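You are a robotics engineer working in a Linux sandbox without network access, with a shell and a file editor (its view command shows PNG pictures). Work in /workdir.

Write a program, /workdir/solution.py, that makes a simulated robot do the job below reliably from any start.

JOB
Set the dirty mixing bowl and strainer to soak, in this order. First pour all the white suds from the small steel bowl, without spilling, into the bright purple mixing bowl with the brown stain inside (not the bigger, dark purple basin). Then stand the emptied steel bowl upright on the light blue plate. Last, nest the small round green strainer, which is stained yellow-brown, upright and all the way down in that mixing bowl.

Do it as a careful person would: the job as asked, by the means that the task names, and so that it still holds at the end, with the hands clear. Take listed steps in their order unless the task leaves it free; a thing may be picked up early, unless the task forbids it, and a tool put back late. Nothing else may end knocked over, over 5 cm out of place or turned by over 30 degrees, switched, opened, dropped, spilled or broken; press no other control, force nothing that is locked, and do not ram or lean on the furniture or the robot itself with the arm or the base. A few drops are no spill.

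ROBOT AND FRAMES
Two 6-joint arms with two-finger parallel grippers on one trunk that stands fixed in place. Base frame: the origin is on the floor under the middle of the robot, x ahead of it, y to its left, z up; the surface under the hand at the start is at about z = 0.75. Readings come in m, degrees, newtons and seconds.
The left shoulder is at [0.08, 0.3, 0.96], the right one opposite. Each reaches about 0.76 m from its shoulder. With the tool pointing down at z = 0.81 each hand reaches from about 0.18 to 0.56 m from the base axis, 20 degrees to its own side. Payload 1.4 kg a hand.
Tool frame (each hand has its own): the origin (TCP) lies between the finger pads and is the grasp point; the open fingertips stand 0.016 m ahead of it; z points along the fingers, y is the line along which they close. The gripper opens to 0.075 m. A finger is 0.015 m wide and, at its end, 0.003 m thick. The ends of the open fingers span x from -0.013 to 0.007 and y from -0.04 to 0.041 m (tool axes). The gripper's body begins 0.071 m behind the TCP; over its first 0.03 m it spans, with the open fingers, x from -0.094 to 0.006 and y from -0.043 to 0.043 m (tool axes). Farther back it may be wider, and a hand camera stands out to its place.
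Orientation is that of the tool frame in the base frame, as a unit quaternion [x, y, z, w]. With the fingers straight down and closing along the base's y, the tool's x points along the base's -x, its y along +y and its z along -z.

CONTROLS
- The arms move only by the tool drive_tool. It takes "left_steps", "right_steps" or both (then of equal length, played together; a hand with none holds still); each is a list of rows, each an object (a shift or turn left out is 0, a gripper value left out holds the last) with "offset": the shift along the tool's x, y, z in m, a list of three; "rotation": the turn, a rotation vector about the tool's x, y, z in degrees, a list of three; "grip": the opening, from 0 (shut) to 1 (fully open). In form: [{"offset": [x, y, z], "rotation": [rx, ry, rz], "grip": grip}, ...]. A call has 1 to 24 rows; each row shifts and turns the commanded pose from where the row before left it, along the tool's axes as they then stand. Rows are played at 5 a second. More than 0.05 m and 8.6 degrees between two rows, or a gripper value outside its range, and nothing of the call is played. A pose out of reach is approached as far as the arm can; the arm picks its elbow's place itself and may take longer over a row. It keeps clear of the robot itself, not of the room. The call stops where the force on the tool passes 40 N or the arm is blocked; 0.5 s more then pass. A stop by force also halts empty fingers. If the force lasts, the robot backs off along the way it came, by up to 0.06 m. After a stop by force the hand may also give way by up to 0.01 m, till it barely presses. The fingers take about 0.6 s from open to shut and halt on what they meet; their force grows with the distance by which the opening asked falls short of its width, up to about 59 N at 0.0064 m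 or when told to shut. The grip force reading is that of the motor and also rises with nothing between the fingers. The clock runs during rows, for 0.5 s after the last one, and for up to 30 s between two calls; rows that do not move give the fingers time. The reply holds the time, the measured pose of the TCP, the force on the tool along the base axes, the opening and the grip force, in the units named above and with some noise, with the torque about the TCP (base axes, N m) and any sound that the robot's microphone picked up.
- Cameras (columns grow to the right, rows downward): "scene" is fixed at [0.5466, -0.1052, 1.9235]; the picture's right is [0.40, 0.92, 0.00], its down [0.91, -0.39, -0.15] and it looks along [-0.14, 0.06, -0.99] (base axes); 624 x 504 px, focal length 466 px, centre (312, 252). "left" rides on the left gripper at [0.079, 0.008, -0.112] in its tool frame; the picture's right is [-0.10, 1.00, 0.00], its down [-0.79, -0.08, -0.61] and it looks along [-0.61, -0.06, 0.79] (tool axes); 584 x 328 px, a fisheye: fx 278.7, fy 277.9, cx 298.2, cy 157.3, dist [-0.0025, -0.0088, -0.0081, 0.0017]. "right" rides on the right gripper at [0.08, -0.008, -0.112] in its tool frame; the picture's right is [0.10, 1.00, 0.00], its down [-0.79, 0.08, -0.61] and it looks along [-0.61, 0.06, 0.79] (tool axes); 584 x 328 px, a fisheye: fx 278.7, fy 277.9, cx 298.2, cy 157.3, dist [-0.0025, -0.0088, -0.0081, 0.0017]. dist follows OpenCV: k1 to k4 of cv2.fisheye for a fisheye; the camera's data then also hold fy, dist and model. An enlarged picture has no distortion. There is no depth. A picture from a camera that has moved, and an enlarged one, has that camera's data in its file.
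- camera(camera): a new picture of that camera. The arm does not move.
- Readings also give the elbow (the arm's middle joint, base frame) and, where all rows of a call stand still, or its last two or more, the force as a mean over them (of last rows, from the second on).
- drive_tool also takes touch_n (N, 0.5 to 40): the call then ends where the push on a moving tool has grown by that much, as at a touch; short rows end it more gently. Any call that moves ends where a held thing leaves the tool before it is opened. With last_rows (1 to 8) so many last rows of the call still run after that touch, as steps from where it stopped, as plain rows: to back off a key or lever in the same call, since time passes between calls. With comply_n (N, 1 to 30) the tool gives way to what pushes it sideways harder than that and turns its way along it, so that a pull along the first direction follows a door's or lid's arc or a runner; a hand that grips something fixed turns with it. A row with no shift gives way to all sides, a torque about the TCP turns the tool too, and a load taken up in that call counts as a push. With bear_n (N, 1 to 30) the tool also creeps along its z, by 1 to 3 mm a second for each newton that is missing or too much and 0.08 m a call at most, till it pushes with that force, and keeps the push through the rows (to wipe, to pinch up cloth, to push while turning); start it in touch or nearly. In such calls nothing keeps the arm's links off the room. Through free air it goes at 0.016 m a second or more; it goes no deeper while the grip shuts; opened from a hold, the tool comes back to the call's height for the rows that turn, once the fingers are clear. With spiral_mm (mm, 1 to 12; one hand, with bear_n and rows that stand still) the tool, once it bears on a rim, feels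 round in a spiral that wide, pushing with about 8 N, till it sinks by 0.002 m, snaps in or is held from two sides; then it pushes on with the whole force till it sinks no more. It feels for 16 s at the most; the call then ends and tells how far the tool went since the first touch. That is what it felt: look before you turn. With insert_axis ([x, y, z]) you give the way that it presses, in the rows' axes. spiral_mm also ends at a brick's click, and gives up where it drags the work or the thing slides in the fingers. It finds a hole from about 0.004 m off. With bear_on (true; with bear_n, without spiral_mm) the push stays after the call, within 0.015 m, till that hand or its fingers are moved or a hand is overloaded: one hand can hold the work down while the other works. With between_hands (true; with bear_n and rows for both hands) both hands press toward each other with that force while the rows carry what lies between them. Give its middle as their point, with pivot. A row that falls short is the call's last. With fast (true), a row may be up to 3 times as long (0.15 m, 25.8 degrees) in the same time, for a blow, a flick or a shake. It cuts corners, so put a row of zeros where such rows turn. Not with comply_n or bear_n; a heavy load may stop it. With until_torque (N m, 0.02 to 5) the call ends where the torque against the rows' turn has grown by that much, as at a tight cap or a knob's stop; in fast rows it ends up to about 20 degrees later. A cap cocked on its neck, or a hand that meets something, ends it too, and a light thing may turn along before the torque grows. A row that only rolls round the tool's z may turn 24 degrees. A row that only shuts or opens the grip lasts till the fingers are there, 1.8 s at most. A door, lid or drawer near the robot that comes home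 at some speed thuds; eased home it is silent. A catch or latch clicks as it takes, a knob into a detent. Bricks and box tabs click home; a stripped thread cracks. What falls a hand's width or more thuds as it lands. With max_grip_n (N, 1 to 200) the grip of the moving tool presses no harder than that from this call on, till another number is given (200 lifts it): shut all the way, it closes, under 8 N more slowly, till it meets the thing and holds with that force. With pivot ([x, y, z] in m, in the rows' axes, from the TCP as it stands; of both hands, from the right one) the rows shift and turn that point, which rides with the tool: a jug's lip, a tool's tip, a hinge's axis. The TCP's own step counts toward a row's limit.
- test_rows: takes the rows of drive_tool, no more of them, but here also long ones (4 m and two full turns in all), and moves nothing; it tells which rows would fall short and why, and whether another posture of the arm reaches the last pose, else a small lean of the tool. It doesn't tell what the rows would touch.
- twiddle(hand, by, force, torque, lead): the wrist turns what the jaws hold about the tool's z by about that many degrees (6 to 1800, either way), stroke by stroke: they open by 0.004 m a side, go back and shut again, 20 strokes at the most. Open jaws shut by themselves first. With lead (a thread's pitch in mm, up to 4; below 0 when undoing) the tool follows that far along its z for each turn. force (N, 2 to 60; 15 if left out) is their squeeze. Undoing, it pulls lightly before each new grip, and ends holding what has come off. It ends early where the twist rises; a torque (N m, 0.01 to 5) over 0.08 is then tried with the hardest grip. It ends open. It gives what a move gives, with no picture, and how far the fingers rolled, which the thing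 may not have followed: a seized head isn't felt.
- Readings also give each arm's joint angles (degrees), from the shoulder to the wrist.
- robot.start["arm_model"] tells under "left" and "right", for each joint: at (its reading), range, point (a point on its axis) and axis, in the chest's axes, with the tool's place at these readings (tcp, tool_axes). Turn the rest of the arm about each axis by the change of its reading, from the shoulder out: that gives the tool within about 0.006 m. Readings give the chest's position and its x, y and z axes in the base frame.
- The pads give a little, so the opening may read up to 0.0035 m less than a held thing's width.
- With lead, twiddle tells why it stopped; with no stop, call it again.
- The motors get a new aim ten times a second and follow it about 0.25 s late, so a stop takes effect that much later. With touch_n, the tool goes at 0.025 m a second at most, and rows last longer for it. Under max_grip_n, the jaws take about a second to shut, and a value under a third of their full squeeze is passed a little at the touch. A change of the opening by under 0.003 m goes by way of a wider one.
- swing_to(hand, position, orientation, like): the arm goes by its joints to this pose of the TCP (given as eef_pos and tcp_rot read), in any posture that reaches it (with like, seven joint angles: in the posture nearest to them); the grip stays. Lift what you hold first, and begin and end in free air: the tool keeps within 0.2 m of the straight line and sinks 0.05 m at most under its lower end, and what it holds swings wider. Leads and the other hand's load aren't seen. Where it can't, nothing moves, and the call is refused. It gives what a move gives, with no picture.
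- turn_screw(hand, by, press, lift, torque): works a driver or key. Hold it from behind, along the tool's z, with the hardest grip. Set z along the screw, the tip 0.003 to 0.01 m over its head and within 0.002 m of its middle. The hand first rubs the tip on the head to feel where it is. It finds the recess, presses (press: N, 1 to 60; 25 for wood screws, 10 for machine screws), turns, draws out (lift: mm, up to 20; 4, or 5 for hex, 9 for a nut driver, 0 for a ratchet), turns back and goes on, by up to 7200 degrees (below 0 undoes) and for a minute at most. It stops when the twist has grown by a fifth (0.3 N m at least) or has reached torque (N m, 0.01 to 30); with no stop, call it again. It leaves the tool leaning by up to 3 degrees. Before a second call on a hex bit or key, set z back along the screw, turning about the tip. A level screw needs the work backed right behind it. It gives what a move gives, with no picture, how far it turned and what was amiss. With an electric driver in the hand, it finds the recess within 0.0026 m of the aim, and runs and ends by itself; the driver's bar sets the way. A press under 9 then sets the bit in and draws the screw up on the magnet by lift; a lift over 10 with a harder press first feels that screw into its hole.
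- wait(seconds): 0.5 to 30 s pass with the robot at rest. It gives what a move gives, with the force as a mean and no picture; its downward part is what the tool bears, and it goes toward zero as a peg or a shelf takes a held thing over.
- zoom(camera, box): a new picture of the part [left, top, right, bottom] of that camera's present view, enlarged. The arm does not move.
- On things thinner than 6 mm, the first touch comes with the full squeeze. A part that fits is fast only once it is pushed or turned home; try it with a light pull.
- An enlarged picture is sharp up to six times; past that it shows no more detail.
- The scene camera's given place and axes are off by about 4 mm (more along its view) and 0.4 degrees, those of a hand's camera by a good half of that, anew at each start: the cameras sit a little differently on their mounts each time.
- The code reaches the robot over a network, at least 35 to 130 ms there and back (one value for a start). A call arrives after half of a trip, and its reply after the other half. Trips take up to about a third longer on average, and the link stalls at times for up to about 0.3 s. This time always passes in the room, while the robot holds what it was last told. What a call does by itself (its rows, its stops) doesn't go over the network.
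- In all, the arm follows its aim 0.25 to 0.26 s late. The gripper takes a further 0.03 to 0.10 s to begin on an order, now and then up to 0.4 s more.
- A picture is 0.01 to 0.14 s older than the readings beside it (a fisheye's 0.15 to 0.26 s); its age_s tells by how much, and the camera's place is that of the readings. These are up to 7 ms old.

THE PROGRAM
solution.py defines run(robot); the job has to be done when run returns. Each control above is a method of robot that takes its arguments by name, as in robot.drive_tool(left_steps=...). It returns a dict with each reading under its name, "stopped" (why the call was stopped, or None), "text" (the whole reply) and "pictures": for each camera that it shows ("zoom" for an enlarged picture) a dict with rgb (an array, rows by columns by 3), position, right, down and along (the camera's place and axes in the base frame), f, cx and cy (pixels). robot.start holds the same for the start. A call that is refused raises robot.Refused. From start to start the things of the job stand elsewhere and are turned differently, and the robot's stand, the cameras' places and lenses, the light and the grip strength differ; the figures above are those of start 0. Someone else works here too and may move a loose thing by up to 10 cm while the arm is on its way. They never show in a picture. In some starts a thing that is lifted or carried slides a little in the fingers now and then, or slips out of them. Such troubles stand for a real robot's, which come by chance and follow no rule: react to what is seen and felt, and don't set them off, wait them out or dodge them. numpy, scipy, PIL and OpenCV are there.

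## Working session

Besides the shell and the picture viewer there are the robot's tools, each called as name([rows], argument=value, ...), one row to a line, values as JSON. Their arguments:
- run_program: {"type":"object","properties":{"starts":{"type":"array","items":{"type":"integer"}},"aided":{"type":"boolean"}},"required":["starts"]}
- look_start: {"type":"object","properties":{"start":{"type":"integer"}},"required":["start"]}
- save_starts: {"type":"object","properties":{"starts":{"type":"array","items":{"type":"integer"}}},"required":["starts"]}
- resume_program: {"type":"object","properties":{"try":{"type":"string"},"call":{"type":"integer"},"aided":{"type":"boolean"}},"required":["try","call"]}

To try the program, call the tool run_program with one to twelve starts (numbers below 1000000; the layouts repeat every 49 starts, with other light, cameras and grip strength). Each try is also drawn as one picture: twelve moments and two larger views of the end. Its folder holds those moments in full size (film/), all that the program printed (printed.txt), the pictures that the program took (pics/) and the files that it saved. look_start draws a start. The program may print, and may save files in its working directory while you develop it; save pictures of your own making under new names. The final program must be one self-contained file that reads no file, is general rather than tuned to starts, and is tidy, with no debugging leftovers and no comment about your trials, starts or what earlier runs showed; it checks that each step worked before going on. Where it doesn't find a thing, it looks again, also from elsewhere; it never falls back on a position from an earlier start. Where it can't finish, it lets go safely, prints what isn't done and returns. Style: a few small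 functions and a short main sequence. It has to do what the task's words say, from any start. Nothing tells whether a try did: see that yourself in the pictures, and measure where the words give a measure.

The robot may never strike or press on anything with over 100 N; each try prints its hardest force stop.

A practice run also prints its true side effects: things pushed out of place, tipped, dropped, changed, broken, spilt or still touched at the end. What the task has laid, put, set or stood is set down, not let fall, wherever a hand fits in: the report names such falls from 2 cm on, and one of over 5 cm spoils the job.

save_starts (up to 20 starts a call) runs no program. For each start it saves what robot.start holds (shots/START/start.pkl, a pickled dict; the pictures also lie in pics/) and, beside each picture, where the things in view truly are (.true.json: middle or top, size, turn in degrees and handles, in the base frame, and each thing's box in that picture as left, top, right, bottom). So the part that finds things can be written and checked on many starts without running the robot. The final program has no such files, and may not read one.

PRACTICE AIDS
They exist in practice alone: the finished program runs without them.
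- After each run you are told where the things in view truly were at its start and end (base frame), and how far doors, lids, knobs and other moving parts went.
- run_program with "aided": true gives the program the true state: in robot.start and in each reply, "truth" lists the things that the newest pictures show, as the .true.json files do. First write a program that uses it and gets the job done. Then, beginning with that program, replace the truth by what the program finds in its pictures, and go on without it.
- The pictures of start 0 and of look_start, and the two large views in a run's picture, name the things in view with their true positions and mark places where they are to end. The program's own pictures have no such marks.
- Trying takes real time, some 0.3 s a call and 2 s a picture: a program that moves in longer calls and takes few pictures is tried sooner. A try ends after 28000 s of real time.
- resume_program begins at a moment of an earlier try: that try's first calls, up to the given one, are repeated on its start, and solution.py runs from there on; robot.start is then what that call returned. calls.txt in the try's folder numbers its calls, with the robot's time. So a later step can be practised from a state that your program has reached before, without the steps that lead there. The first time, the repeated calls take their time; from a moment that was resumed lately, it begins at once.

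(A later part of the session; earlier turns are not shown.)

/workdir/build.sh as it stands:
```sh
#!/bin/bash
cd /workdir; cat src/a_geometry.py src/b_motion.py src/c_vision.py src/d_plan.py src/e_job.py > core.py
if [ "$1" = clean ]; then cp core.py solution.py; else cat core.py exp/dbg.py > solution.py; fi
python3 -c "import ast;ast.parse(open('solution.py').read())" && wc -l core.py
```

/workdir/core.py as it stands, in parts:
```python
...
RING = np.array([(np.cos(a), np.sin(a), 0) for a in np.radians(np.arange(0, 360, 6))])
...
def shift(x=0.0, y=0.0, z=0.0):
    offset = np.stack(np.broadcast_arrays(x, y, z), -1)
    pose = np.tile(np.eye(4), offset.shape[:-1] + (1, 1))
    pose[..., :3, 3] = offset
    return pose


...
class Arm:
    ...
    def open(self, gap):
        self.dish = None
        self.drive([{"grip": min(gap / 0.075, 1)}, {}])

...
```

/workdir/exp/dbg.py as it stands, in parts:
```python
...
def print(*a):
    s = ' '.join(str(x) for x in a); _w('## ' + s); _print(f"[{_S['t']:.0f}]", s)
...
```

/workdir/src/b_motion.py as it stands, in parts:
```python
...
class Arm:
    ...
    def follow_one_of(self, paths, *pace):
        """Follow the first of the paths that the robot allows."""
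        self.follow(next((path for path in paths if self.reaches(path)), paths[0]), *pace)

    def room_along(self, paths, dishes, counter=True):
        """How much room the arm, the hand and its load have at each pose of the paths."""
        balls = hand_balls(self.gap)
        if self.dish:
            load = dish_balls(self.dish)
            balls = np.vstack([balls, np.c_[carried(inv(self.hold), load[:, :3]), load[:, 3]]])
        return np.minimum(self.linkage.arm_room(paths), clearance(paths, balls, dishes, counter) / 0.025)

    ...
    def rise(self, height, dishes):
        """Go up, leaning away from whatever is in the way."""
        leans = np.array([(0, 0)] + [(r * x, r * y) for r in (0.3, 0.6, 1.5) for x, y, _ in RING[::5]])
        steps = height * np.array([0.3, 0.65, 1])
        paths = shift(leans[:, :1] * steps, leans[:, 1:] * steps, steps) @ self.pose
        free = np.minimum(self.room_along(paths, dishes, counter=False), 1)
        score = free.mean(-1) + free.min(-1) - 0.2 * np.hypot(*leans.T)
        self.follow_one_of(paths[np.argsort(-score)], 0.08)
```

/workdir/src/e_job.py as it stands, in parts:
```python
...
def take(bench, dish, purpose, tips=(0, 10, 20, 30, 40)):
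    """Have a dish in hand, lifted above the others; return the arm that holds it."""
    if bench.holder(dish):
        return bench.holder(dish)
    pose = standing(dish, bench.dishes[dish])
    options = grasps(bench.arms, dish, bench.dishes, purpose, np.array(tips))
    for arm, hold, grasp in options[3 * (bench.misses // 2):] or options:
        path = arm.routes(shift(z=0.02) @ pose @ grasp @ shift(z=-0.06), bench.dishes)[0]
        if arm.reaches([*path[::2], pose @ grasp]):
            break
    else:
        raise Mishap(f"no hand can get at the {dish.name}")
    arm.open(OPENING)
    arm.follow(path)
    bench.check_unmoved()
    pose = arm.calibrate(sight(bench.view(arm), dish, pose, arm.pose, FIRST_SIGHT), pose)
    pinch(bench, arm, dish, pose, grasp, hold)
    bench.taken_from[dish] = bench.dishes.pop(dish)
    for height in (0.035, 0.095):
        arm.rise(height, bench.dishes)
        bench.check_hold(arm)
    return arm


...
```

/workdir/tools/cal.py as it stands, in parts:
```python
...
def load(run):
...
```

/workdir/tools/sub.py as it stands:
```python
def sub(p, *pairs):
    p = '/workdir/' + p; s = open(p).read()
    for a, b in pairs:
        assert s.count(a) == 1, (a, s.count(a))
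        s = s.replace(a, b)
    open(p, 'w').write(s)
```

```bash
cd /workdir && python3 - <<'EOF'
import sys; sys.path.insert(0,'tools')
from sub import sub
sub('src/b_motion.py',
('''        """Go up, leaning away from whatever is in the way."""
        leans = np.array([(0, 0)] + [(r * x, r * y) for r in (0.3, 0.6, 1.5) for x, y, _ in RING[::5]])
        steps = height * np.array([0.3, 0.65, 1])
        paths = shift(leans[:, :1] * steps, leans[:, 1:] * steps, steps) @ self.pose
        free = np.minimum(self.room_along(paths, dishes, counter=False), 1)
''','''        """Go up: straight at first, so that nothing drags, then leaning away from what is in the way."""
        leans = np.array([(0, 0)] + [(r * x, r * y) for r in (0.3, 0.6, 1.5) for x, y, _ in RING[::5]])
        up, aside = height * np.array([[0.35, 0.6, 0.8, 1], [0, 0.15, 0.5, 1]])
        paths = shift(leans[:, :1] * aside, leans[:, 1:] * aside, up) @ self.pose
        free = np.minimum(self.room_along(paths[:, 1:], dishes, counter=False), 1)
'''),
("self.follow_one_of(paths[np.argsort(-score)], 0.08)","self.follow_one_of(paths[np.argsort(-score)], 0.06)"))
EOF
./build.sh; grep -h "take/rise" runs/016_*/trace.txt | cut -c1-170 | head -60
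```

```text
823 core.py
 23   26.9 pour_suds/take/rise r n=6 p=[ 0.462 -0.27   0.805] q=[  6  23 125   2 -17  56] g=0.0053 F=4 lag=[12  1 13]/[ 0 -3  0] steel=[0.494, -0.242, 0.791]/3 
 26   29.8 pour_suds/take/rise r n=11 p=[ 0.46  -0.27   0.899] q=[  6  11 116  24 -17  56] g=0.0053 F=5 lag=[ 9  1 14]/[ 0 -3  0] steel=[0.492, -0.242, 0.885]/3 
114  144.5 nest_strainer/take/rise l n=6 p=[0.639 0.091 0.833] q=[-16  63  49  38   1 -70] g=0.0025 F=2 lag=[ 7  0 19]/[-1 -2  0] str=[0.698, 0.03, 0.811]/8 
117  147.5 nest_strainer/take/rise l n=11 p=[0.614 0.107 0.93 ] q=[-16  51  49  49   1 -70] g=0.0025 F=3 lag=[ 4 -1 17]/[-1 -2  0] str=[0.674, 0.044, 0.908]/8 
 24   29.9 pour_suds/take/rise r n=6 p=[ 0.403 -0.199  0.804] q=[ 26  20 128  15 -35  86] g=0.0051 F=4 lag=[10  4 11]/[ 1 -2  0] steel=[0.446, -0.186, 0.794]/4 
 27   33.0 pour_suds/take/rise r n=11 p=[ 0.4   -0.2    0.897] q=[ 26   7 119  37 -35  85] g=0.0051 F=4 lag=[ 9  4 13]/[ 1 -3  0] steel=[0.443, -0.188, 0.886]/4 
106  138.1 nest_strainer/take/rise l n=6 p=[0.677 0.094 0.837] q=[-16  61  59  19   4 -81] g=0.0037 F=4 lag=[ 8 -1 23]/[ 0 -3  0] str=[0.759, 0.05, 0.821]/18 
109  141.3 nest_strainer/take/rise l n=11 p=[0.651 0.095 0.938] q=[-16  47  61  29   4 -81] g=0.0037 F=4 lag=[ 2 -1 15]/[ 0 -2  0] str=[0.734, 0.053, 0.925]/19 
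 25   32.4 pour_suds/take/rise l n=6 p=[ 0.373 -0.129  0.79 ] q=[-55  46  89  12  -7  40] g=0.0051 F=4 lag=[  8 -11  23]/[-3 -2  0] steel=[0.409, -0.131, 0.777]/5 
 28   35.4 pour_suds/take/rise l n=11 p=[ 0.373 -0.129  0.886] q=[-55  38  81  29  -7  39] g=0.0051 F=4 lag=[ 5 -8 22]/[-3 -2  0] steel=[0.409, -0.131, 0.872]/5 
103  138.4 nest_strainer/take/rise l n=6 p=[0.698 0.135 0.827] q=[-12  64  54  16   3 -59] g=0.0021 F=7 lag=[ 3  1 14]/[-1 -1  0] str=[0.752, 0.068, 0.833]/20 
106  141.6 nest_strainer/take/rise l n=11 p=[0.672 0.15  0.917] q=[-11  51  58  26   2 -58] g=0.0021 F=3 lag=[ 3  0 18]/[-1 -2  0] str=[0.727, 0.083, 0.922]/19 
 21   25.6 pour_suds/take/rise r n=6 p=[ 0.364 -0.32   0.8  ] q=[  6  10 144   5 -31  74] g=0.0048 F=4 lag=[11  1 10]/[ 0 -2  0] steel=[0.407, -0.308, 0.793]/1 
 24   28.6 pour_suds/take/rise r n=11 p=[ 0.362 -0.32   0.895] q=[  6  -6 133  31 -31  74] g=0.0042 F=3 lag=[ 8  1 10]/[ 0 -2  0] steel=[0.405, -0.309, 0.887]/3 
105  133.1 nest_strainer/take/rise l n=6 p=[0.647 0.133 0.864] q=[-14  53  62  30   8 -75] g=0.0022 F=3 lag=[ 6 -3 19]/[-1 -2  0] str=[0.732, 0.105, 0.831]/9 
108  136.1 nest_strainer/take/rise l n=11 p=[0.619 0.134 0.958] q=[-15  42  59  43   8 -76] g=0.0022 F=4 lag=[ 3 -3 18]/[-1 -2  0] str=[0.703, 0.104, 0.927]/9 
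 30   35.2 pour_suds/take/rise l n=6 p=[0.477 0.04  0.813] q=[-24  50  73  41 -34  38] g=0.004 F=3 lag=[ 5 -3 15]/[-1 -1  0] steel=[0.435, 0.025, 0.798]/1 
 33   38.2 pour_suds/take/rise l n=11 p=[0.478 0.039 0.909] q=[-24  46  59  60 -34  38] g=0.004 F=4 lag=[ 1 -2 14]/[-1 -1  0] steel=[0.436, 0.025, 0.893]/0 
 83  108.5 nest_strainer/take/rise l n=6 p=[0.437 0.534 0.854] q=[ 40  37  87  39 -21  -4] g=0.0025 F=3 lag=[3 2 9]/[ 1 -1  0] str=[0.492, 0.463, 0.811]/1 
 86  111.5 nest_strainer/take/rise l n=11 p=[0.437 0.533 0.949] q=[ 40  33  71  59 -21  -4] g=0.0025 F=3 lag=[1 1 8]/[ 1 -1  0] str=[0.492, 0.464, 0.906]/1 
 22   26.2 pour_suds/take/rise r n=6 p=[ 0.403 -0.291  0.811] q=[ 11  14 138   6 -35  80] g=0.0041 F=4 lag=[11  2 11]/[ 1 -2  0] steel=[0.444, -0.278, 0.792]/2 
 25   29.2 pour_suds/take/rise r n=11 p=[ 0.4   -0.291  0.905] q=[ 11  -1 128  29 -34  80] g=0.0035 F=4 lag=[ 9  1 13]/[ 1 -2  0] steel=[0.441, -0.278, 0.885]/3 
110  142.2 nest_strainer/take/rise l n=6 p=[0.617 0.111 0.847] q=[-18  58  52  47  13 -89] g=0.0035 F=3 lag=[ 6 -2 12]/[ 0 -1  0] str=[0.694, 0.088, 0.807]/2 
113  145.3 nest_strainer/take/rise l n=11 p=[0.592 0.125 0.938] q=[-18  49  48  61  13 -88] g=0.0035 F=3 lag=[ 3  0 15]/[-1 -2  0] str=[0.669, 0.1, 0.898]/2 
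 24   27.3 pour_suds/take/rise r n=6 p=[ 0.416 -0.222  0.805] q=[ 22  20 130  10 -36  81] g=0.0055 F=4 lag=[10  4 11]/[ 1 -2  0] steel=[0.453, -0.2, 0.792]/4 
 27   30.3 pour_suds/take/rise r n=11 p=[ 0.415 -0.222  0.899] q=[ 22   7 120  32 -36  80] g=0.0055 F=4 lag=[ 7  3 12]/[ 1 -2  0] steel=[0.451, -0.201, 0.886]/4 
100  125.9 nest_strainer/take/rise l n=6 p=[0.695 0.062 0.848] q=[-14  64  60   2 -14 -81] g=0.0027 F=3 lag=[ 7 -1 24]/[ 0 -2  0] str=[0.783, 0.035, 0.833]/27 
103  128.9 nest_strainer/take/rise l n=11 p=[0.694 0.062 0.945] q=[-14  57  51  18 -13 -81] g=0.0027 F=3 lag=[ 4 -1 21]/[ 0 -2  0] str=[0.782, 0.035, 0.93]/27 
 24   30.6 pour_suds/take/rise l n=6 p=[0.506 0.033 0.819] q=[-24  51  72  36 -32  38] g=0.0055 F=5 lag=[ 2 -1  3]/[0 0 0] steel=[0.461, 0.03, 0.803]/1 
 27   33.6 pour_suds/take/rise l n=11 p=[0.506 0.034 0.903] q=[-24  48  58  54 -32  38] g=0.0055 F=5 lag=[ 1 -2 13]/[-1 -1  0] steel=[0.462, 0.03, 0.886]/2 
 85  111.8 nest_strainer/take/rise l n=6 p=[0.428 0.59  0.864] q=[ 46  38  83  38 -23   5] g=0.002 F=3 lag=[ 3  2 12]/[ 1 -1  0] str=[0.494, 0.508, 0.82]/1 
 88  114.9 nest_strainer/take/rise l n=11 p=[0.428 0.59  0.963] q=[ 46  35  66  58 -24   5] g=0.002 F=3 lag=[1 1 8]/[ 1 -1  0] str=[0.495, 0.508, 0.918]/1 
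 23   26.9 pour_suds/take/rise r n=8 p=[ 0.123 -0.583  0.813] q=[-89  23 120  44  35 -79] g=0.0048 F=3 lag=[ 3 -1  6]/[ 0 -1 -1] steel=[0.14, -0.528, 0.801]/1 
 26   29.9 pour_suds/take/rise r n=11 p=[ 0.121 -0.584  0.907] q=[-90  13 108  65  35 -79] g=0.0048 F=3 lag=[3 0 7]/[ 0 -1 -1] steel=[0.137, -0.53, 0.895]/1 
 91  118.1 nest_strainer/take/rise r n=6 p=[ 0.497 -0.494  0.857] q=[-28  30  99  22  -2  62] g=0.0032 F=3 lag=[ 5 -3 11]/[-1 -1  0] str=[0.58, -0.485, 0.811]/3 
 94  121.1 nest_strainer/take/rise r n=11 p=[ 0.496 -0.493  0.952] q=[-28  24  85  42  -2  63] g=0.0032 F=3 lag=[ 3 -3 11]/[-1 -2  0] str=[0.58, -0.486, 0.904]/2 
 21   26.7 pour_suds/take/rise l n=6 p=[0.521 0.114 0.796] q=[-14  62  55  56 -35  37] g=0.0054 F=4 lag=[ 5 -3 15]/[-1 -1  0] steel=[0.484, 0.087, 0.79]/4 
 24   29.8 pour_suds/take/rise l n=11 p=[0.496 0.126 0.892] q=[-13  50  56  67 -35  38] g=0.0054 F=3 lag=[ 3  0 14]/[-1 -1  0] steel=[0.458, 0.097, 0.886]/4 
 75  101.1 nest_strainer/take/rise l n=6 p=[0.472 0.548 0.846] q=[ 39  47  72  46 -18 -18] g=0.0027 F=3 lag=[ 5  1 11]/[ 1 -1  0] str=[0.534, 0.506, 0.812]/4 
 78  104.2 nest_strainer/take/rise l n=11 p=[0.473 0.547 0.94 ] q=[ 39  45  54  66 -18 -19] g=0.0027 F=3 lag=[ 2  0 12]/[ 1 -1  0] str=[0.534, 0.506, 0.905]/4 
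 23   28.0 pour_suds/take/rise r n=6 p=[ 0.457 -0.259  0.808] q=[ 10  23 123  10 -22  69] g=0.0043 F=4 lag=[11  1 13]/[ 1 -3  0] steel=[0.495, -0.239, 0.792]/3 
 26   31.0 pour_suds/take/rise r n=11 p=[ 0.454 -0.259  0.901] q=[ 10  11 113  31 -22  69] g=0.0043 F=4 lag=[10  1 15]/[ 1 -3  0] steel=[0.492, -0.239, 0.884]/4 
 96  126.7 nest_strainer/take/rise l n=6 p=[0.656 0.093 0.858] q=[-17  51  76   6   5 -81] g=0.0038 F=3 lag=[ 5  0 20]/[-1 -2  0] str=[0.737, 0.049, 0.826]/18 
 99  130.1 nest_strainer/take/rise l n=11 p=[0.655 0.093 0.954] q=[-17  44  65  23   5 -81] g=0.0038 F=3 lag=[ 2  0 19]/[-1 -2  0] str=[0.736, 0.05, 0.921]/18 
 24   30.1 pour_suds/take/rise r n=6 p=[ 0.54  -0.295  0.804] q=[  3  34 111  -1 -19  53] g=0.006 F=5 lag=[14 -1 20]/[ 0 -3  0] steel=[0.569, -0.263, 0.781]/5 
 27   33.2 pour_suds/take/rise r n=11 p=[ 0.539 -0.294  0.899] q=[  3  23 103  18 -19  53] g=0.006 F=4 lag=[10 -2 19]/[ 0 -3  0] steel=[0.568, -0.263, 0.876]/5 
108  139.5 nest_strainer/take/rise r n=6 p=[ 0.698 -0.093  0.854] q=[13 65 49 20  5 73] g=0.0021 F=9 lag=[ 4  1 14]/[ 0 -1  0] str=[0.766, -0.041, 0.829]/18 
111  142.7 nest_strainer/take/rise r n=11 p=[ 0.671 -0.081  0.943] q=[15 54 48 32  3 74] g=0.0021 F=3 lag=[ 3  3 20]/[ 1 -2  0] str=[0.741, -0.03, 0.916]/17 
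```

```bash
cd /workdir && python3 - <<'EOF'
import sys; sys.path.insert(0,'tools')
from sub import sub
sub('src/b_motion.py',
('''        up, aside = height * np.array([[0.35, 0.6, 0.8, 1], [0, 0.15, 0.5, 1]])
''','''        up = np.linspace(0, height, 7)[1:]
        aside = np.maximum(up - 0.017, 0)
'''),
("self.room_along(paths[:, 1:], dishes, counter=False)","self.room_along(paths[:, 2:], dishes, counter=False)"),
("self.follow_one_of(paths[np.argsort(-score)], 0.06)","self.follow_one_of(paths[np.argsort(-score)], 0.07)"))
sub('src/e_job.py',("for height in (0.035, 0.095):","for height in (0.045, 0.085):"))
EOF
./build.sh
```

```text
824 core.py
```

run_program(starts=[41,90,139,188,57,61,65,79,83,86,94,51], aided=true)

```text
start 41: the program ran to its end; ended at 59 s after 512 calls; force stops 0; side effects: none; picture: runs/021_start41/film.png
truly, at the start (base frame, m): sauce bowl middle [0.135, -0.476, 0.774], turned -122.0 degrees; mixing bowl middle [0.292, -0.292, 0.799], turned 144.0 degrees; deep plate middle [0.522, -0.088, 0.765], turned -33.0 degrees; deep strainer middle [0.573, -0.389, 0.792], turned -135.0 degrees; purple bowl top [0.292, -0.292, 0.754], turned 144.0 degrees
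truly, at the end (base frame, m): sauce bowl middle [0.136, -0.476, 0.774], turned -122.0 degrees; mixing bowl middle [0.292, -0.292, 0.799], turned 144.0 degrees; deep plate middle [0.522, -0.088, 0.765], turned -33.0 degrees; deep strainer middle [0.573, -0.389, 0.792], turned -135.0 degrees; purple bowl top [0.292, -0.292, 0.754], turned 144.0 degrees
ched as far as the arm can: row 1 (row 1: the arm would meet the robot's body; short by 0.005 m and 0.0 degrees)"]
[29] Mishap: the left arm fell short of its way
[30] pour_suds/survey/park/travel ["left hand out of reach, approached as far as the arm can: row 1 (row 1: the arm would meet the robot's body; short by 0.012 m and 3.0 degrees)"]
[30] Mishap: the left arm fell short of its way
[35] back_off/rise ["left hand out of reach, approached as far as the arm can: row 1 (row 1: the arm would meet the robot's body; short by 0.005 m and 0.0 degrees)"]
[35] Mishap: the left arm fell short of its way
[36] pour_suds/survey/park/travel ["left hand out of reach, approached as far as the arm can: row 1 (row 1: the arm would meet the robot's body; short by 0.011 m and 3.0 degrees)"]
[36] Mishap: the left arm fell short of its way
[41] back_off/rise ["left hand out of reach, approached as far as the arm can: row 1 (row 1: the arm would meet the robot's body; short by 0.005 m and 0.0 degrees)"]
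[41] Mishap: the left arm fell short of its way
[42] pour_suds/survey/park/travel ["left hand out of reach, approached as far as the arm can: row 1 (row 1: the arm would meet the robot's body; short by 0.01 m and 3.0 degrees)"]
[42] Mishap: the left arm fell short of its way
[47] back_off/rise ["left hand out of reach, approached as far as the arm can: row 1 (row 1: the arm would meet the robot's body; short by 0.006 m and 0.0 degrees)"]
[47] Mishap: the left arm fell short of its way
[48] pour_suds/survey/park/travel ["left hand out of reach, approached as far as the arm can: row 1 (row 1: the arm would meet the robot's body; short by 0.011 m and 3.0 degrees)"]
[48] Mishap: the left arm fell short of its way
[53] back_off/rise ["left hand out of reach, approached as far as the arm can: row 1 (row 1: the arm would meet the robot's body; short by 0.005 m and 0.0 degrees)"]
[53] Mishap: the left arm fell short of its way
[54] pour_suds/survey/park/travel ["left hand out of reach, approached as far as the arm can: row 1 (row 1: the arm would meet the robot's body; short by 0.016 m and 2.0 degrees)"]
[54] Mishap: the left arm fell short of its way
[59] back_off/rise ["left hand out of reach, approached as far as the arm can: row 1 (row 1: the arm would meet the robot's body; short by 0.005 m and 0.0 degrees)"]
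[59] Mishap: the left arm fell short of its way
[59] Not done: pour the suds into the mixing bowl; stand the steel bowl on the plate; nest the strainer in the mixing bowl

start 90: the program ran to its end; ended at 76 s after 512 calls; force stops 0; side effects: none; picture: runs/021_start90/film.png
truly, at the start (base frame, m): sauce bowl middle [0.135, -0.476, 0.774], turned -122.0 degrees; mixing bowl middle [0.292, -0.292, 0.799], turned 144.0 degrees; deep plate middle [0.522, -0.088, 0.765], turned -33.0 degrees; deep strainer middle [0.573, -0.389, 0.792], turned -135.0 degrees; purple bowl top [0.292, -0.292, 0.754], turned 144.0 degrees
truly, at the end (base frame, m): sauce bowl middle [0.136, -0.476, 0.774], turned -122.0 degrees; mixing bowl middle [0.292, -0.292, 0.799], turned 144.0 degrees; deep plate middle [0.522, -0.088, 0.765], turned -33.0 degrees; deep strainer middle [0.573, -0.389, 0.792], turned -135.0 degrees; purple bowl top [0.292, -0.292, 0.754], turned 144.0 degrees
ched as far as the arm can: row 1 (row 1: the arm would meet the robot's body; short by 0.005 m and 0.0 degrees)"]
[37] Mishap: the left arm fell short of its way
[39] pour_suds/survey/park/travel ["left hand out of reach, approached as far as the arm can: row 1 (row 1: the arm would meet the robot's body; short by 0.011 m and 3.0 degrees)"]
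[39] Mishap: the left arm fell short of its way
[45] back_off/rise ["left hand out of reach, approached as far as the arm can: row 1 (row 1: the arm would meet the robot's body; short by 0.005 m and 0.0 degrees)"]
[45] Mishap: the left arm fell short of its way
[46] pour_suds/survey/park/travel ["left hand out of reach, approached as far as the arm can: row 1 (row 1: the arm would meet the robot's body; short by 0.012 m and 3.0 degrees)"]
[46] Mishap: the left arm fell short of its way
[53] back_off/rise ["left hand out of reach, approached as far as the arm can: row 1 (row 1: the arm would meet the robot's body; short by 0.005 m and 0.0 degrees)"]
[53] Mishap: the left arm fell short of its way
[54] pour_suds/survey/park/travel ["left hand out of reach, approached as far as the arm can: row 1 (row 1: the arm would meet the robot's body; short by 0.011 m and 3.0 degrees)"]
[54] Mishap: the left arm fell short of its way
[61] back_off/rise ["left hand out of reach, approached as far as the arm can: row 1 (row 1: the arm would meet the robot's body; short by 0.005 m and 0.0 degrees)"]
[61] Mishap: the left arm fell short of its way
[62] pour_suds/survey/park/travel ["left hand out of reach, approached as far as the arm can: row 1 (row 1: the arm would meet the robot's body; short by 0.01 m and 3.0 degrees)"]
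[62] Mishap: the left arm fell short of its way
[68] back_off/rise ["left hand out of reach, approached as far as the arm can: row 1 (row 1: the arm would meet the robot's body; short by 0.005 m and 0.0 degrees)"]
[68] Mishap: the left arm fell short of its way
[70] pour_suds/survey/park/travel ["left hand out of reach, approached as far as the arm can: row 1 (row 1: the arm would meet the robot's body; short by 0.016 m and 2.0 degrees)"]
[70] Mishap: the left arm fell short of its way
[76] back_off/rise ["left hand out of reach, approached as far as the arm can: row 1 (row 1: the arm would meet the robot's body; short by 0.005 m and 0.0 degrees)"]
[76] Mishap: the left arm fell short of its way
[76] Not done: pour the suds into the mixing bowl; stand the steel bowl on the plate; nest the strainer in the mixing bowl

start 139: the program ran to its end; ended at 84 s after 512 calls; force stops 0; side effects: none; picture: runs/021_start139/film.png
truly, at the start (base frame, m): sauce bowl middle [0.135, -0.476, 0.774], turned -122.0 degrees; mixing bowl middle [0.292, -0.292, 0.799], turned 144.0 degrees; deep plate middle [0.522, -0.088, 0.765], turned -33.0 degrees; deep strainer middle [0.573, -0.389, 0.792], turned -135.0 degrees; purple bowl top [0.292, -0.292, 0.754], turned 144.0 degrees
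truly, at the end (base frame, m): sauce bowl middle [0.136, -0.476, 0.774], turned -122.0 degrees; mixing bowl middle [0.292, -0.292, 0.799], turned 144.0 degrees; deep plate middle [0.522, -0.088, 0.765], turned -33.0 degrees; deep strainer middle [0.573, -0.389, 0.792], turned -135.0 degrees; purple bowl top [0.292, -0.292, 0.754], turned 144.0 degrees
hed as far as the arm can: row 1 (row 1: the arm would meet the robot's body; short by 0.005 m and 0.0 degrees)"]
[42] Mishap: the left arm fell short of its way
[43] pour_suds/survey/park/travel ["left hand out of reach, approached as far as the arm can: row 1 (row 1: the arm would meet the robot's body; short by 0.012 m and 3.0 degrees)"]
[43] Mishap: the left arm fell short of its way
[50] back_off/rise ["left hand out of reach, approached as far as the arm can: row 1 (row 1: the arm would meet the robot's body; short by 0.005 m and 0.0 degrees)"]
[50] Mishap: the left arm fell short of its way
[51] pour_suds/survey/park/travel ["left hand out of reach, approached as far as the arm can: row 1 (row 1: the arm would meet the robot's body; short by 0.012 m and 3.0 degrees)"]
[51] Mishap: the left arm fell short of its way
[58] back_off/rise ["left hand out of reach, approached as far as the arm can: row 1 (row 1: the arm would meet the robot's body; short by 0.005 m and 0.0 degrees)"]
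[58] Mishap: the left arm fell short of its way
[60] pour_suds/survey/park/travel ["left hand out of reach, approached as far as the arm can: row 1 (row 1: the arm would meet the robot's body; short by 0.011 m and 3.0 degrees)"]
[60] Mishap: the left arm fell short of its way
[67] back_off/rise ["left hand out of reach, approached as far as the arm can: row 1 (row 1: the arm would meet the robot's body; short by 0.005 m and 0.0 degrees)"]
[67] Mishap: the left arm fell short of its way
[68] pour_suds/survey/park/travel ["left hand out of reach, approached as far as the arm can: row 1 (row 1: the arm would meet the robot's body; short by 0.011 m and 3.0 degrees)"]
[68] Mishap: the left arm fell short of its way
[76] back_off/rise ["left hand out of reach, approached as far as the arm can: row 1 (row 1: the arm would meet the robot's body; short by 0.005 m and 0.0 degrees)"]
[76] Mishap: the left arm fell short of its way
[77] pour_suds/survey/park/travel ["left hand out of reach, approached as far as the arm can: row 1 (row 1: the arm would meet the robot's body; short by 0.016 m and 2.0 degrees)"]
[77] Mishap: the left arm fell short of its way
[84] back_off/rise ["left hand out of reach, approached as far as the arm can: row 1 (row 1: the arm would meet the robot's body; short by 0.006 m and 0.0 degrees)"]
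[84] Mishap: the left arm fell short of its way
[84] Not done: pour the suds into the mixing bowl; stand the steel bowl on the plate; nest the strainer in the mixing bowl

start 188: the program ran to its end; ended at 63 s after 512 calls; force stops 0; side effects: none; picture: runs/021_start188/film.png
truly, at the start (base frame, m): sauce bowl middle [0.135, -0.476, 0.774], turned -122.0 degrees; mixing bowl middle [0.292, -0.292, 0.799], turned 144.0 degrees; deep plate middle [0.522, -0.088, 0.765], turned -33.0 degrees; deep strainer middle [0.573, -0.389, 0.792], turned -135.0 degrees; purple bowl top [0.292, -0.292, 0.754], turned 144.0 degrees
truly, at the end (base frame, m): sauce bowl middle [0.136, -0.476, 0.774], turned -122.0 degrees; mixing bowl middle [0.292, -0.292, 0.799], turned 144.0 degrees; deep plate middle [0.522, -0.088, 0.765], turned -33.0 degrees; deep strainer middle [0.573, -0.389, 0.792], turned -135.0 degrees; purple bowl top [0.292, -0.292, 0.754], turned 144.0 degrees
hed as far as the arm can: row 1 (row 1: the arm would meet the robot's body; short by 0.006 m and 0.0 degrees)"]
[31] Mishap: the left arm fell short of its way
[32] pour_suds/survey/park/travel ["left hand out of reach, approached as far as the arm can: row 1 (row 1: the arm would meet the robot's body; short by 0.011 m and 3.0 degrees)"]
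[32] Mishap: the left arm fell short of its way
[37] back_off/rise ["left hand out of reach, approached as far as the arm can: row 1 (row 1: the arm would meet the robot's body; short by 0.006 m and 0.0 degrees)"]
[37] Mishap: the left arm fell short of its way
[38] pour_suds/survey/park/travel ["left hand out of reach, approached as far as the arm can: row 1 (row 1: the arm would meet the robot's body; short by 0.011 m and 3.0 degrees)"]
[38] Mishap: the left arm fell short of its way
[44] back_off/rise ["left hand out of reach, approached as far as the arm can: row 1 (row 1: the arm would meet the robot's body; short by 0.005 m and 0.0 degrees)"]
[44] Mishap: the left arm fell short of its way
[45] pour_suds/survey/park/travel ["left hand out of reach, approached as far as the arm can: row 1 (row 1: the arm would meet the robot's body; short by 0.011 m and 3.0 degrees)"]
[45] Mishap: the left arm fell short of its way
[50] back_off/rise ["left hand out of reach, approached as far as the arm can: row 1 (row 1: the arm would meet the robot's body; short by 0.006 m and 0.0 degrees)"]
[50] Mishap: the left arm fell short of its way
[51] pour_suds/survey/park/travel ["left hand out of reach, approached as far as the arm can: row 1 (row 1: the arm would meet the robot's body; short by 0.009 m and 3.0 degrees)"]
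[51] Mishap: the left arm fell short of its way
[56] back_off/rise ["left hand out of reach, approached as far as the arm can: row 1 (row 1: the arm would meet the robot's body; short by 0.005 m and 0.0 degrees)"]
[56] Mishap: the left arm fell short of its way
[58] pour_suds/survey/park/travel ["left hand out of reach, approached as far as the arm can: row 1 (row 1: the arm would meet the robot's body; short by 0.017 m and 2.0 degrees)"]
[58] Mishap: the left arm fell short of its way
[63] back_off/rise ["left hand out of reach, approached as far as the arm can: row 1 (row 1: the arm would meet the robot's body; short by 0.005 m and 0.0 degrees)"]
[63] Mishap: the left arm fell short of its way
[63] Not done: pour the suds into the mixing bowl; stand the steel bowl on the plate; nest the strainer in the mixing bowl

start 57: the program ran to its end; ended at 162 s after 126 calls; force stops 0; side effects: none; picture: runs/021_start57/film.png
truly, at the start (base frame, m): sauce bowl middle [0.584, -0.261, 0.773], turned -104.0 degrees; mixing bowl middle [0.521, -0.023, 0.799], turned 166.0 degrees; deep plate middle [0.573, 0.338, 0.765], turned 71.0 degrees; deep strainer middle [0.767, -0.035, 0.792], turned 86.0 degrees; purple bowl top [0.521, -0.023, 0.754], turned 166.0 degrees; rinsing basin middle [0.475, 0.655, 0.803], turned -90.0 degrees
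truly, at the end (base frame, m): sauce bowl middle [0.572, 0.342, 0.777], turned -48.0 degrees; mixing bowl middle [0.518, -0.024, 0.799], turned 167.0 degrees; deep plate middle [0.573, 0.338, 0.765], turned 71.0 degrees; deep strainer middle [0.518, -0.025, 0.796], turned 82.0 degrees; purple bowl top [0.518, -0.024, 0.754], turned 167.0 degrees
[62] white 0.925 stain 0.0
[162] Done.

start 61: the program ran to its end; ended at 367 s after 259 calls; force stops 0; side effects: none; picture: runs/021_start61/film.png
truly, at the start (base frame, m): sauce bowl middle [0.418, -0.144, 0.773], turned -80.0 degrees; mixing bowl middle [0.53, 0.04, 0.799], turned -90.0 degrees; deep plate middle [0.568, 0.35, 0.765], turned -88.0 degrees; deep strainer middle [0.777, 0.037, 0.792], turned -124.0 degrees; purple bowl top [0.53, 0.04, 0.754], turned -90.0 degrees; rinsing basin middle [0.475, 0.705, 0.803], turned -90.0 degrees
truly, at the end (base frame, m): sauce bowl middle [0.576, 0.35, 0.777], turned -131.0 degrees; mixing bowl middle [0.528, 0.037, 0.799], turned -90.0 degrees; deep plate middle [0.568, 0.35, 0.765], turned -88.0 degrees; deep strainer middle [0.527, 0.037, 0.797], turned -146.0 degrees; purple bowl top [0.528, 0.037, 0.754], turned -90.0 degrees
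r/take/pinch/move ['right hand out of reach, approached as far as the arm can: row 2 (row 2: the arm is stretched; short by 0.006 m and 0.0 degrees)']
[143] Mishap: the fingers did not get to the strainer
[181] nest_strainer/take/pinch/move ['left hand out of reach, approached as far as the arm can: row 2 (row 2: the arm is stretched; short by 0.004 m and 0.0 degrees)']
[182] nest_strainer/take/pinch/move ['left hand out of reach, approached as far as the arm can: row 2 (row 2: the arm is stretched; short by 0.008 m and 0.0 degrees)']
[183] nest_strainer/take/pinch/move ['left hand out of reach, approached as far as the arm can: row 2 (row 2: the arm is stretched; short by 0.007 m and 1.0 degrees)']
[183] Mishap: the hand does not see the strainer where it should be
[213] nest_strainer/take/pinch/move ['right hand out of reach, approached as far as the arm can: row 5 (row 5: the arm is stretched; short by 0.005 m and 0.0 degrees)']
[214] nest_strainer/take/pinch/move ['right hand out of reach, approached as far as the arm can: row 2 (row 2: the arm is stretched; short by 0.007 m and 0.0 degrees)']
[215] nest_strainer/take/pinch/move ['right hand out of reach, approached as far as the arm can: row 2 (row 2: the arm is stretched; short by 0.005 m and 0.0 degrees)']
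[216] nest_strainer/take/pinch/move ['right hand out of reach, approached as far as the arm can: row 2 (row 2: the arm is stretched; short by 0.009 m and 0.0 degrees)']
[217] nest_strainer/take/pinch/move ['right hand out of reach, approached as far as the arm can: row 1 (row 1: the arm is stretched; short by 0.003 m and 0.0 degrees)']
[218] nest_strainer/take/pinch/move ['right hand out of reach, approached as far as the arm can: row 2 (row 2: the arm is stretched; short by 0.005 m and 0.0 degrees)']
[219] nest_strainer/take/pinch/move ['right hand out of reach, approached as far as the arm can: row 2 (row 2: the arm is stretched; short by 0.004 m and 0.0 degrees)']
[220] nest_strainer/take/pinch/move ['right hand out of reach, approached as far as the arm can: row 2 (row 2: the arm is stretched; short by 0.007 m and 0.0 degrees)']
[221] nest_strainer/take/pinch/move ['right hand out of reach, approached as far as the arm can: row 2 (row 2: the arm is stretched; short by 0.007 m and 0.0 degrees)']
[221] Mishap: the fingers did not get to the strainer
[263] Mishap: the hand does not see the strainer where it should be
[299] Mishap: the hand does not see the strainer where it should be
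[367] Done.

start 65: the program ran to its end; ended at 196 s after 149 calls; force stops 0; side effects: none; picture: runs/021_start65/film.png
truly, at the start (base frame, m): sauce bowl middle [0.438, 0.021, 0.773], turned -45.0 degrees; mixing bowl middle [0.293, 0.254, 0.799], turned -47.0 degrees; deep plate middle [0.058, 0.512, 0.765], turned 179.0 degrees; deep strainer middle [0.503, 0.465, 0.792], turned 146.0 degrees; purple bowl top [0.293, 0.254, 0.754], turned -47.0 degrees; scouring pad middle [0.636, 0.643, 0.761]
truly, at the end (base frame, m): sauce bowl middle [0.056, 0.514, 0.777], turned 42.0 degrees; mixing bowl middle [0.292, 0.253, 0.799], turned -47.0 degrees; deep plate middle [0.058, 0.512, 0.765], turned 178.0 degrees; deep strainer middle [0.292, 0.254, 0.797], turned 76.0 degrees; purple bowl top [0.292, 0.253, 0.754], turned -47.0 degrees
[69] white 1.0 stain 0.0
[100] Mishap: the plate is not to be seen
[196] Done.

start 79: the program ran to its end; ended at 170 s after 129 calls; force stops 0; side effects: none; picture: runs/021_start79/film.png
truly, at the start (base frame, m): sauce bowl middle [0.467, -0.192, 0.773], turned 127.0 degrees; mixing bowl middle [0.464, 0.039, 0.799], turned 98.0 degrees; deep plate middle [0.533, 0.315, 0.765], turned -178.0 degrees; deep strainer middle [0.772, 0.026, 0.792], turned -98.0 degrees; purple bowl top [0.464, 0.039, 0.754], turned 98.0 degrees; rinsing basin middle [0.475, 0.705, 0.803], turned -90.0 degrees
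truly, at the end (base frame, m): sauce bowl middle [0.539, 0.32, 0.777], turned -178.0 degrees; mixing bowl middle [0.462, 0.039, 0.799], turned 100.0 degrees; deep plate middle [0.533, 0.315, 0.765], turned -178.0 degrees; deep strainer middle [0.462, 0.039, 0.796], turned -79.0 degrees; purple bowl top [0.462, 0.039, 0.754], turned 100.0 degrees
[64] white 0.7583333333333333 stain 0.0
[170] Done.

start 83: the program ran to its end; ended at 163 s after 124 calls; force stops 0; side effects: none; picture: runs/021_start83/film.png
truly, at the start (base frame, m): sauce bowl middle [0.525, -0.293, 0.773], turned 131.0 degrees; mixing bowl middle [0.478, -0.069, 0.799], turned 164.0 degrees; deep plate middle [0.472, 0.258, 0.765], turned 78.0 degrees; deep strainer middle [0.774, 0.016, 0.792], turned -89.0 degrees; purple bowl top [0.478, -0.069, 0.754], turned 164.0 degrees; rinsing basin middle [0.475, 0.605, 0.803], turned -90.0 degrees
truly, at the end (base frame, m): sauce bowl middle [0.472, 0.265, 0.777], turned 140.0 degrees; mixing bowl middle [0.476, -0.067, 0.799], turned 164.0 degrees; deep plate middle [0.472, 0.258, 0.765], turned 78.0 degrees; deep strainer middle [0.476, -0.067, 0.797], turned -96.0 degrees; purple bowl top [0.476, -0.067, 0.754], turned 164.0 degrees
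[62] white 0.8083333333333333 stain 0.0
[162] Done.

start 86: the program ran to its end; ended at 170 s after 126 calls; force stops 0; side effects: none; picture: runs/021_start86/film.png
truly, at the start (base frame, m): sauce bowl middle [0.451, 0.03, 0.773], turned -62.0 degrees; mixing bowl middle [0.307, 0.248, 0.799], turned 142.0 degrees; deep plate middle [0.103, 0.504, 0.765], turned 154.0 degrees; deep strainer middle [0.496, 0.51, 0.792], turned 50.0 degrees; purple bowl top [0.307, 0.248, 0.754], turned 142.0 degrees; scouring pad middle [0.671, 0.608, 0.761]
truly, at the end (base frame, m): sauce bowl middle [0.086, 0.494, 0.777], turned 47.0 degrees; mixing bowl middle [0.307, 0.247, 0.799], turned 143.0 degrees; deep plate middle [0.103, 0.504, 0.765], turned 154.0 degrees; deep strainer middle [0.307, 0.247, 0.796], turned -12.0 degrees; purple bowl top [0.307, 0.247, 0.754], turned 143.0 degrees
[65] white 0.9333333333333333 stain 0.0
[98] Mishap: the plate is not to be seen
[170] Done.

start 94: the program ran to its end; ended at 137 s after 106 calls; force stops 0; side effects: none; picture: runs/021_start94/film.png
truly, at the start (base frame, m): sauce bowl middle [0.485, 0.086, 0.773], turned 85.0 degrees; mixing bowl middle [0.296, 0.262, 0.799], turned -16.0 degrees; deep plate middle [0.091, 0.493, 0.765], turned -58.0 degrees; deep strainer middle [0.535, 0.501, 0.792], turned -128.0 degrees; purple bowl top [0.296, 0.262, 0.754], turned -16.0 degrees; scouring pad middle [0.636, 0.643, 0.761]
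truly, at the end (base frame, m): sauce bowl middle [0.092, 0.497, 0.777], turned 151.0 degrees; mixing bowl middle [0.296, 0.263, 0.799], turned -16.0 degrees; deep plate middle [0.091, 0.493, 0.765], turned -58.0 degrees; deep strainer middle [0.297, 0.262, 0.796], turned 164.0 degrees; purple bowl top [0.296, 0.263, 0.754], turned -16.0 degrees
[64] white 0.9083333333333333 stain 0.0
[137] Done.

start 51: the program ran to its end; ended at 155 s after 122 calls; force stops 0; side effects: none; picture: runs/021_start51/film.png
truly, at the start (base frame, m): sauce bowl middle [0.461, -0.277, 0.773], turned 66.0 degrees; mixing bowl middle [0.484, -0.034, 0.799], turned 91.0 degrees; deep plate middle [0.496, 0.279, 0.765], turned -109.0 degrees; deep strainer middle [0.722, -0.001, 0.792], turned 71.0 degrees; purple bowl top [0.484, -0.034, 0.754], turned 91.0 degrees; rinsing basin middle [0.425, 0.655, 0.803], turned -90.0 degrees
truly, at the end (base frame, m): sauce bowl middle [0.498, 0.273, 0.777], turned 104.0 degrees; mixing bowl middle [0.484, -0.035, 0.799], turned 91.0 degrees; deep plate middle [0.496, 0.279, 0.765], turned -109.0 degrees; deep strainer middle [0.484, -0.035, 0.796], turned 27.0 degrees; purple bowl top [0.484, -0.035, 0.754], turned 91.0 degrees
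[60] white 0.9916666666666667 stain 0.0
[155] Done.
```

```bash
cd /workdir && cut -c1-330 runs/021_start41/trace.txt | awk '!/TEST/ || c++<12' | head -50; python3 - <<'EOF'
import pickle
for s in (41,16,37,45,0):
    d=pickle.load(open(f'/workdir/shots/{s}/start.pkl','rb'))
    print(s,d['left_eef_pos'],d['left_joint angles'],d['right_eef_pos'],d['right_joint angles'])
EOF
```

```text
  0    0.0     search steel bowl 0.68 [ 0.139 -0.471]
  0    0.0     search mixing bowl 0.67 [ 0.299 -0.289]
  0    0.0     search plate 0.76 [ 0.532 -0.086]
  0    0.0     search strainer 0.88 [ 0.581 -0.389]
  1    0.0 rise TEST left hand would fall short: row 1, 2 (row 1: the arm would meet the robot's body; short by 0.008 m and 0.0 degrees; another posture of the arm reaches
  2    0.0 rise TEST left hand would fall short: row 1, 2 (row 1: the arm would meet the robot's body; short by 0.008 m and 0.0 degrees; another posture of the arm reaches
  3    0.0 rise TEST left hand would fall short: row 1, 2 (row 1: the arm would meet the robot's body; short by 0.008 m and 0.0 degrees; another posture of the arm reaches
  4    0.0 rise TEST left hand would fall short: row 1, 2, 3, 4, 5, 6 (row 1: the arm would meet the robot's body; short by 0.008 m and 0.0 degrees; another posture of the
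  5    0.0 rise TEST left hand would fall short: row 1, 2, 3 (row 1: the arm would meet the robot's body; short by 0.008 m and 0.0 degrees; another posture of the arm reac
  6    0.0 rise TEST left hand would fall short: row 1, 2, 3, 4, 5, 6 (row 1: the arm would meet the robot's body; short by 0.008 m and 0.0 degrees; another posture of the
  7    0.0 rise TEST left hand would fall short: row 1, 2, 3, 4, 5, 6 (row 1: the arm would meet the robot's body; short by 0.008 m and 0.0 degrees; another posture of the
  8    0.0 rise TEST left hand would fall short: row 1, 2, 3, 4, 5, 6 (row 1: the arm would meet the robot's body; short by 0.008 m and 0.0 degrees; another posture of the
  9    0.0 rise TEST left hand would fall short: row 1, 2, 3, 4, 5, 6 (row 1: the arm would meet the robot's body; short by 0.008 m and 0.0 degrees; another posture of the
 10    0.0 rise TEST left hand would fall short: row 1, 2, 3, 4, 5, 6 (row 1: the arm would meet the robot's body; short by 0.008 m and 0.0 degrees; another posture of the
 11    0.0 rise TEST left hand would fall short: row 1, 2, 3, 4, 5, 6 (row 1: the arm would meet the robot's body; short by 0.008 m and 0.0 degrees; another posture of the
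 12    0.0 rise TEST left hand would fall short: row 1, 2, 3, 4, 5, 6 (row 1: the arm would meet the robot's body; short by 0.008 m and 0.0 degrees; no clear posture reach
 38    3.5 rise l n=10 p=[0.246 0.313 0.876] q=[  0 -51 164  27   1  15] g=0.0752 F=1 lag=[25 43 50]/[0 0 0] ["left hand out of reach, approached as far as the arm can: row 1 (row 1: the arm would meet the robot's body; short by 0.006 m and 0.0 degrees)"]
 38    3.5 ## Mishap: the left arm fell short of its way
 39    4.4 back_off/open l n=2 p=[0.246 0.313 0.876] q=[  0 -51 164  27   1  15] g=0.0752 F=1 lag=[25 43 50]/[0 0 0] 
 43    5.7 back_off l n=3 p=[0.246 0.313 0.876] q=[  0 -51 164  27   1  15] g=0.0752 F=1 lag=[25 43 50]/[0 0 0] 
 81    8.6 back_off/rise l n=8 p=[0.246 0.313 0.876] q=[  0 -51 164  27   1  15] g=0.0752 F=1 lag=[42 73 90]/[0 0 0] ["left hand out of reach, approached as far as the arm can: row 1 (row 1: the arm would meet the robot's body; short by 0.005 m and 0.0 degrees)"]
 81    8.6 ## Mishap: the left arm fell short of its way
119   11.3 rise r n=10 p=[ 0.24  -0.313  0.873] q=[ -1 -52 164  29   0 -15] g=0.0752 F=1 lag=[ 25 -43  50]/[0 0 0] ["right hand out of reach, approached as far as the arm can: row 1 (row 1: the arm would meet the robot's body; short by 0.004 m and 0.0 degrees)"]
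119   11.3 ## Mishap: the right arm fell short of its way
120   12.3 back_off/open l n=2 p=[0.246 0.313 0.876] q=[  0 -51 164  27   1  15] g=0.0752 F=1 lag=[42 73 90]/[0 0 0] 
124   13.6 back_off l n=3 p=[0.246 0.313 0.876] q=[  0 -51 164  27   1  15] g=0.0752 F=1 lag=[42 73 90]/[0 0 0] 
162   16.4 back_off/rise l n=8 p=[0.246 0.313 0.876] q=[  0 -51 164  27   1  15] g=0.0752 F=1 lag=[ 59 103 130]/[0 0 0] ["left hand out of reach, approached as far as the arm can: row 1 (row 1: the arm would meet the robot's body; short by 0.005 m and 0.0 degrees)"]
162   16.4 ## Mishap: the left arm fell short of its way
169   17.6 pour_suds/survey/park/travel l n=9 p=[0.246 0.313 0.876] q=[  0 -51 164  27   1  15] g=0.0752 F=2 lag=[ 81  90 324]/[-12 -22   9] ["left hand out of reach, approached as far as the arm can: row 1 (row 1: the arm would meet the robot's body; short by 0.016 m and 2.0 degrees)"]
169   17.6 ## Mishap: the left arm fell short of its way
170   18.6 back_off/open l n=2 p=[0.246 0.313 0.876] q=[  0 -51 164  27   1  15] g=0.0752 F=1 lag=[ 81  90 324]/[-12 -22   9] 
174   19.9 back_off l n=3 p=[0.246 0.313 0.876] q=[  0 -51 164  27   1  15] g=0.0752 F=0 lag=[ 81  90 324]/[-12 -22   9] 
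212   22.6 back_off/rise l n=8 p=[0.246 0.313 0.876] q=[  0 -51 164  27   1  15] g=0.0752 F=1 lag=[ 78 129 359]/[-12 -22   9] ["left hand out of reach, approached as far as the arm can: row 1 (row 1: the arm would meet the robot's body; short by 0.005 m and 0.0 degrees)"]
212   22.6 ## Mishap: the left arm fell short of its way
219   23.6 pour_suds/survey/park/travel l n=9 p=[0.246 0.313 0.876] q=[  0 -51 164  27   1  15] g=0.0752 F=1 lag=[ 26 156 545]/[-25 -44  18] ["left hand out of reach, approached as far as the arm can: row 1 (row 1: the arm would meet the robot's body; short by 0.016 m and 2.0 degrees)"]
219   23.6 ## Mishap: the left arm fell short of its way
220   24.6 back_off/open l n=2 p=[0.246 0.313 0.876] q=[  0 -51 164  27   1  15] g=0.0752 F=1 lag=[ 26 156 545]/[-25 -44  18] 
224   25.9 back_off l n=3 p=[0.246 0.313 0.876] q=[  0 -51 164  27   1  15] g=0.0752 F=1 lag=[ 26 156 545]/[-25 -44  18] 
262   28.6 back_off/rise l n=8 p=[0.246 0.313 0.876] q=[  0 -51 164  27   1  15] g=0.0752 F=1 lag=[  5 199 567]/[-25 -44  18] ["left hand out of reach, approached as far as the arm can: row 1 (row 1: the arm would meet the robot's body; short by 0.005 m and 0.0 degrees)"]
262   28.6 ## Mishap: the left arm fell short of its way
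269   29.6 pour_suds/survey/park/travel l n=14 p=[0.246 0.313 0.876] q=[  0 -51 164  27   1  15] g=0.0752 F=2 lag=[-189  354  590]/[-44 -54  80] ["left hand out of reach, approached as far as the arm can: row 1 (row 1: the arm would meet the robot's body; short by 0.012 m and 3.0 degrees)"]
269   29.6 ## Mishap: the left arm fell short of its way
270   30.6 back_off/open l n=2 p=[0.246 0.313 0.876] q=[  0 -51 164  27   1  15] g=0.0752 F=1 lag=[-189  354  590]/[-44 -54  80] 
274   31.9 back_off l n=3 p=[0.246 0.313 0.876] q=[  0 -51 164  27   1  15] g=0.0752 F=1 lag=[-189  354  590]/[-44 -54  80] 
312   34.6 back_off/rise l n=8 p=[0.246 0.313 0.876] q=[  0 -51 164  27   1  15] g=0.0752 F=1 lag=[-239  369  582]/[-44 -54  80] ["left hand out of reach, approached as far as the arm can: row 1 (row 1: the arm would meet the robot's body; short by 0.005 m and 0.0 degrees)"]
312   34.6 ## Mishap: the left arm fell short of its way
319   35.7 pour_suds/survey/park/travel l n=14 p=[0.246 0.313 0.876] q=[  0 -51 164  27   1  15] g=0.0752 F=2 lag=[-475  308  533]/[-60 -54 145] ["left hand out of reach, approached as far as the arm can: row 1 (row 1: the arm would meet the robot's body; short by 0.011 m and 3.0 degrees)"]
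319   35.7 ## Mishap: the left arm fell short of its way
320   36.6 back_off/open l n=2 p=[0.246 0.313 0.876] q=[  0 -51 164  27   1  15] g=0.0752 F=1 lag=[-475  308  533]/[-60 -54 145] 
324   37.9 back_off l n=3 p=[0.246 0.313 0.876] q=[  0 -51 164  27   1  15] g=0.0752 F=1 lag=[-475  308  533]/[-60 -54 145] 
41 [0.2466, 0.3127, 0.8762] [0.0, -51.2, 0.0, 163.8, 27.1, 90.5, -15.2] [0.2401, -0.3124, 0.8729] [-0.3, -51.8, 0.0, 163.9, 28.9, 89.9, -15.1]
16 [0.398, 0.3009, 0.8849] [0.1, 26.7, 0.0, 93.3, 59.7, 90.4, -0.3] [0.396, -0.3001, 0.884] [0.2, 26.9, 0.0, 93.3, 60.1, 90.4, -0.3]
37 [0.398, 0.3008, 0.8845] [-0.3, 26.7, 0.0, 93.4, 59.6, 89.5, -0.4] [0.3966, -0.3009, 0.8841] [-0.2, 26.7, 0.0, 93.4, 59.9, 89.7, -0.2]
45 [0.3942, 0.3009, 0.8908] [0.1, 26.4, 0.0, 92.4, 61.8, 90.4, -0.3] [0.398, -0.3005, 0.8844] [0.2, 26.8, 0.0, 93.2, 59.8, 90.4, -0.3]
0 [0.3939, 0.3005, 0.8895] [-0.2, 26.5, 0.0, 92.7, 61.6, 89.6, -0.3] [0.3974, -0.2995, 0.8851] [-0.1, 26.7, 0.0, 93.3, 59.8, 89.7, -0.3]
```

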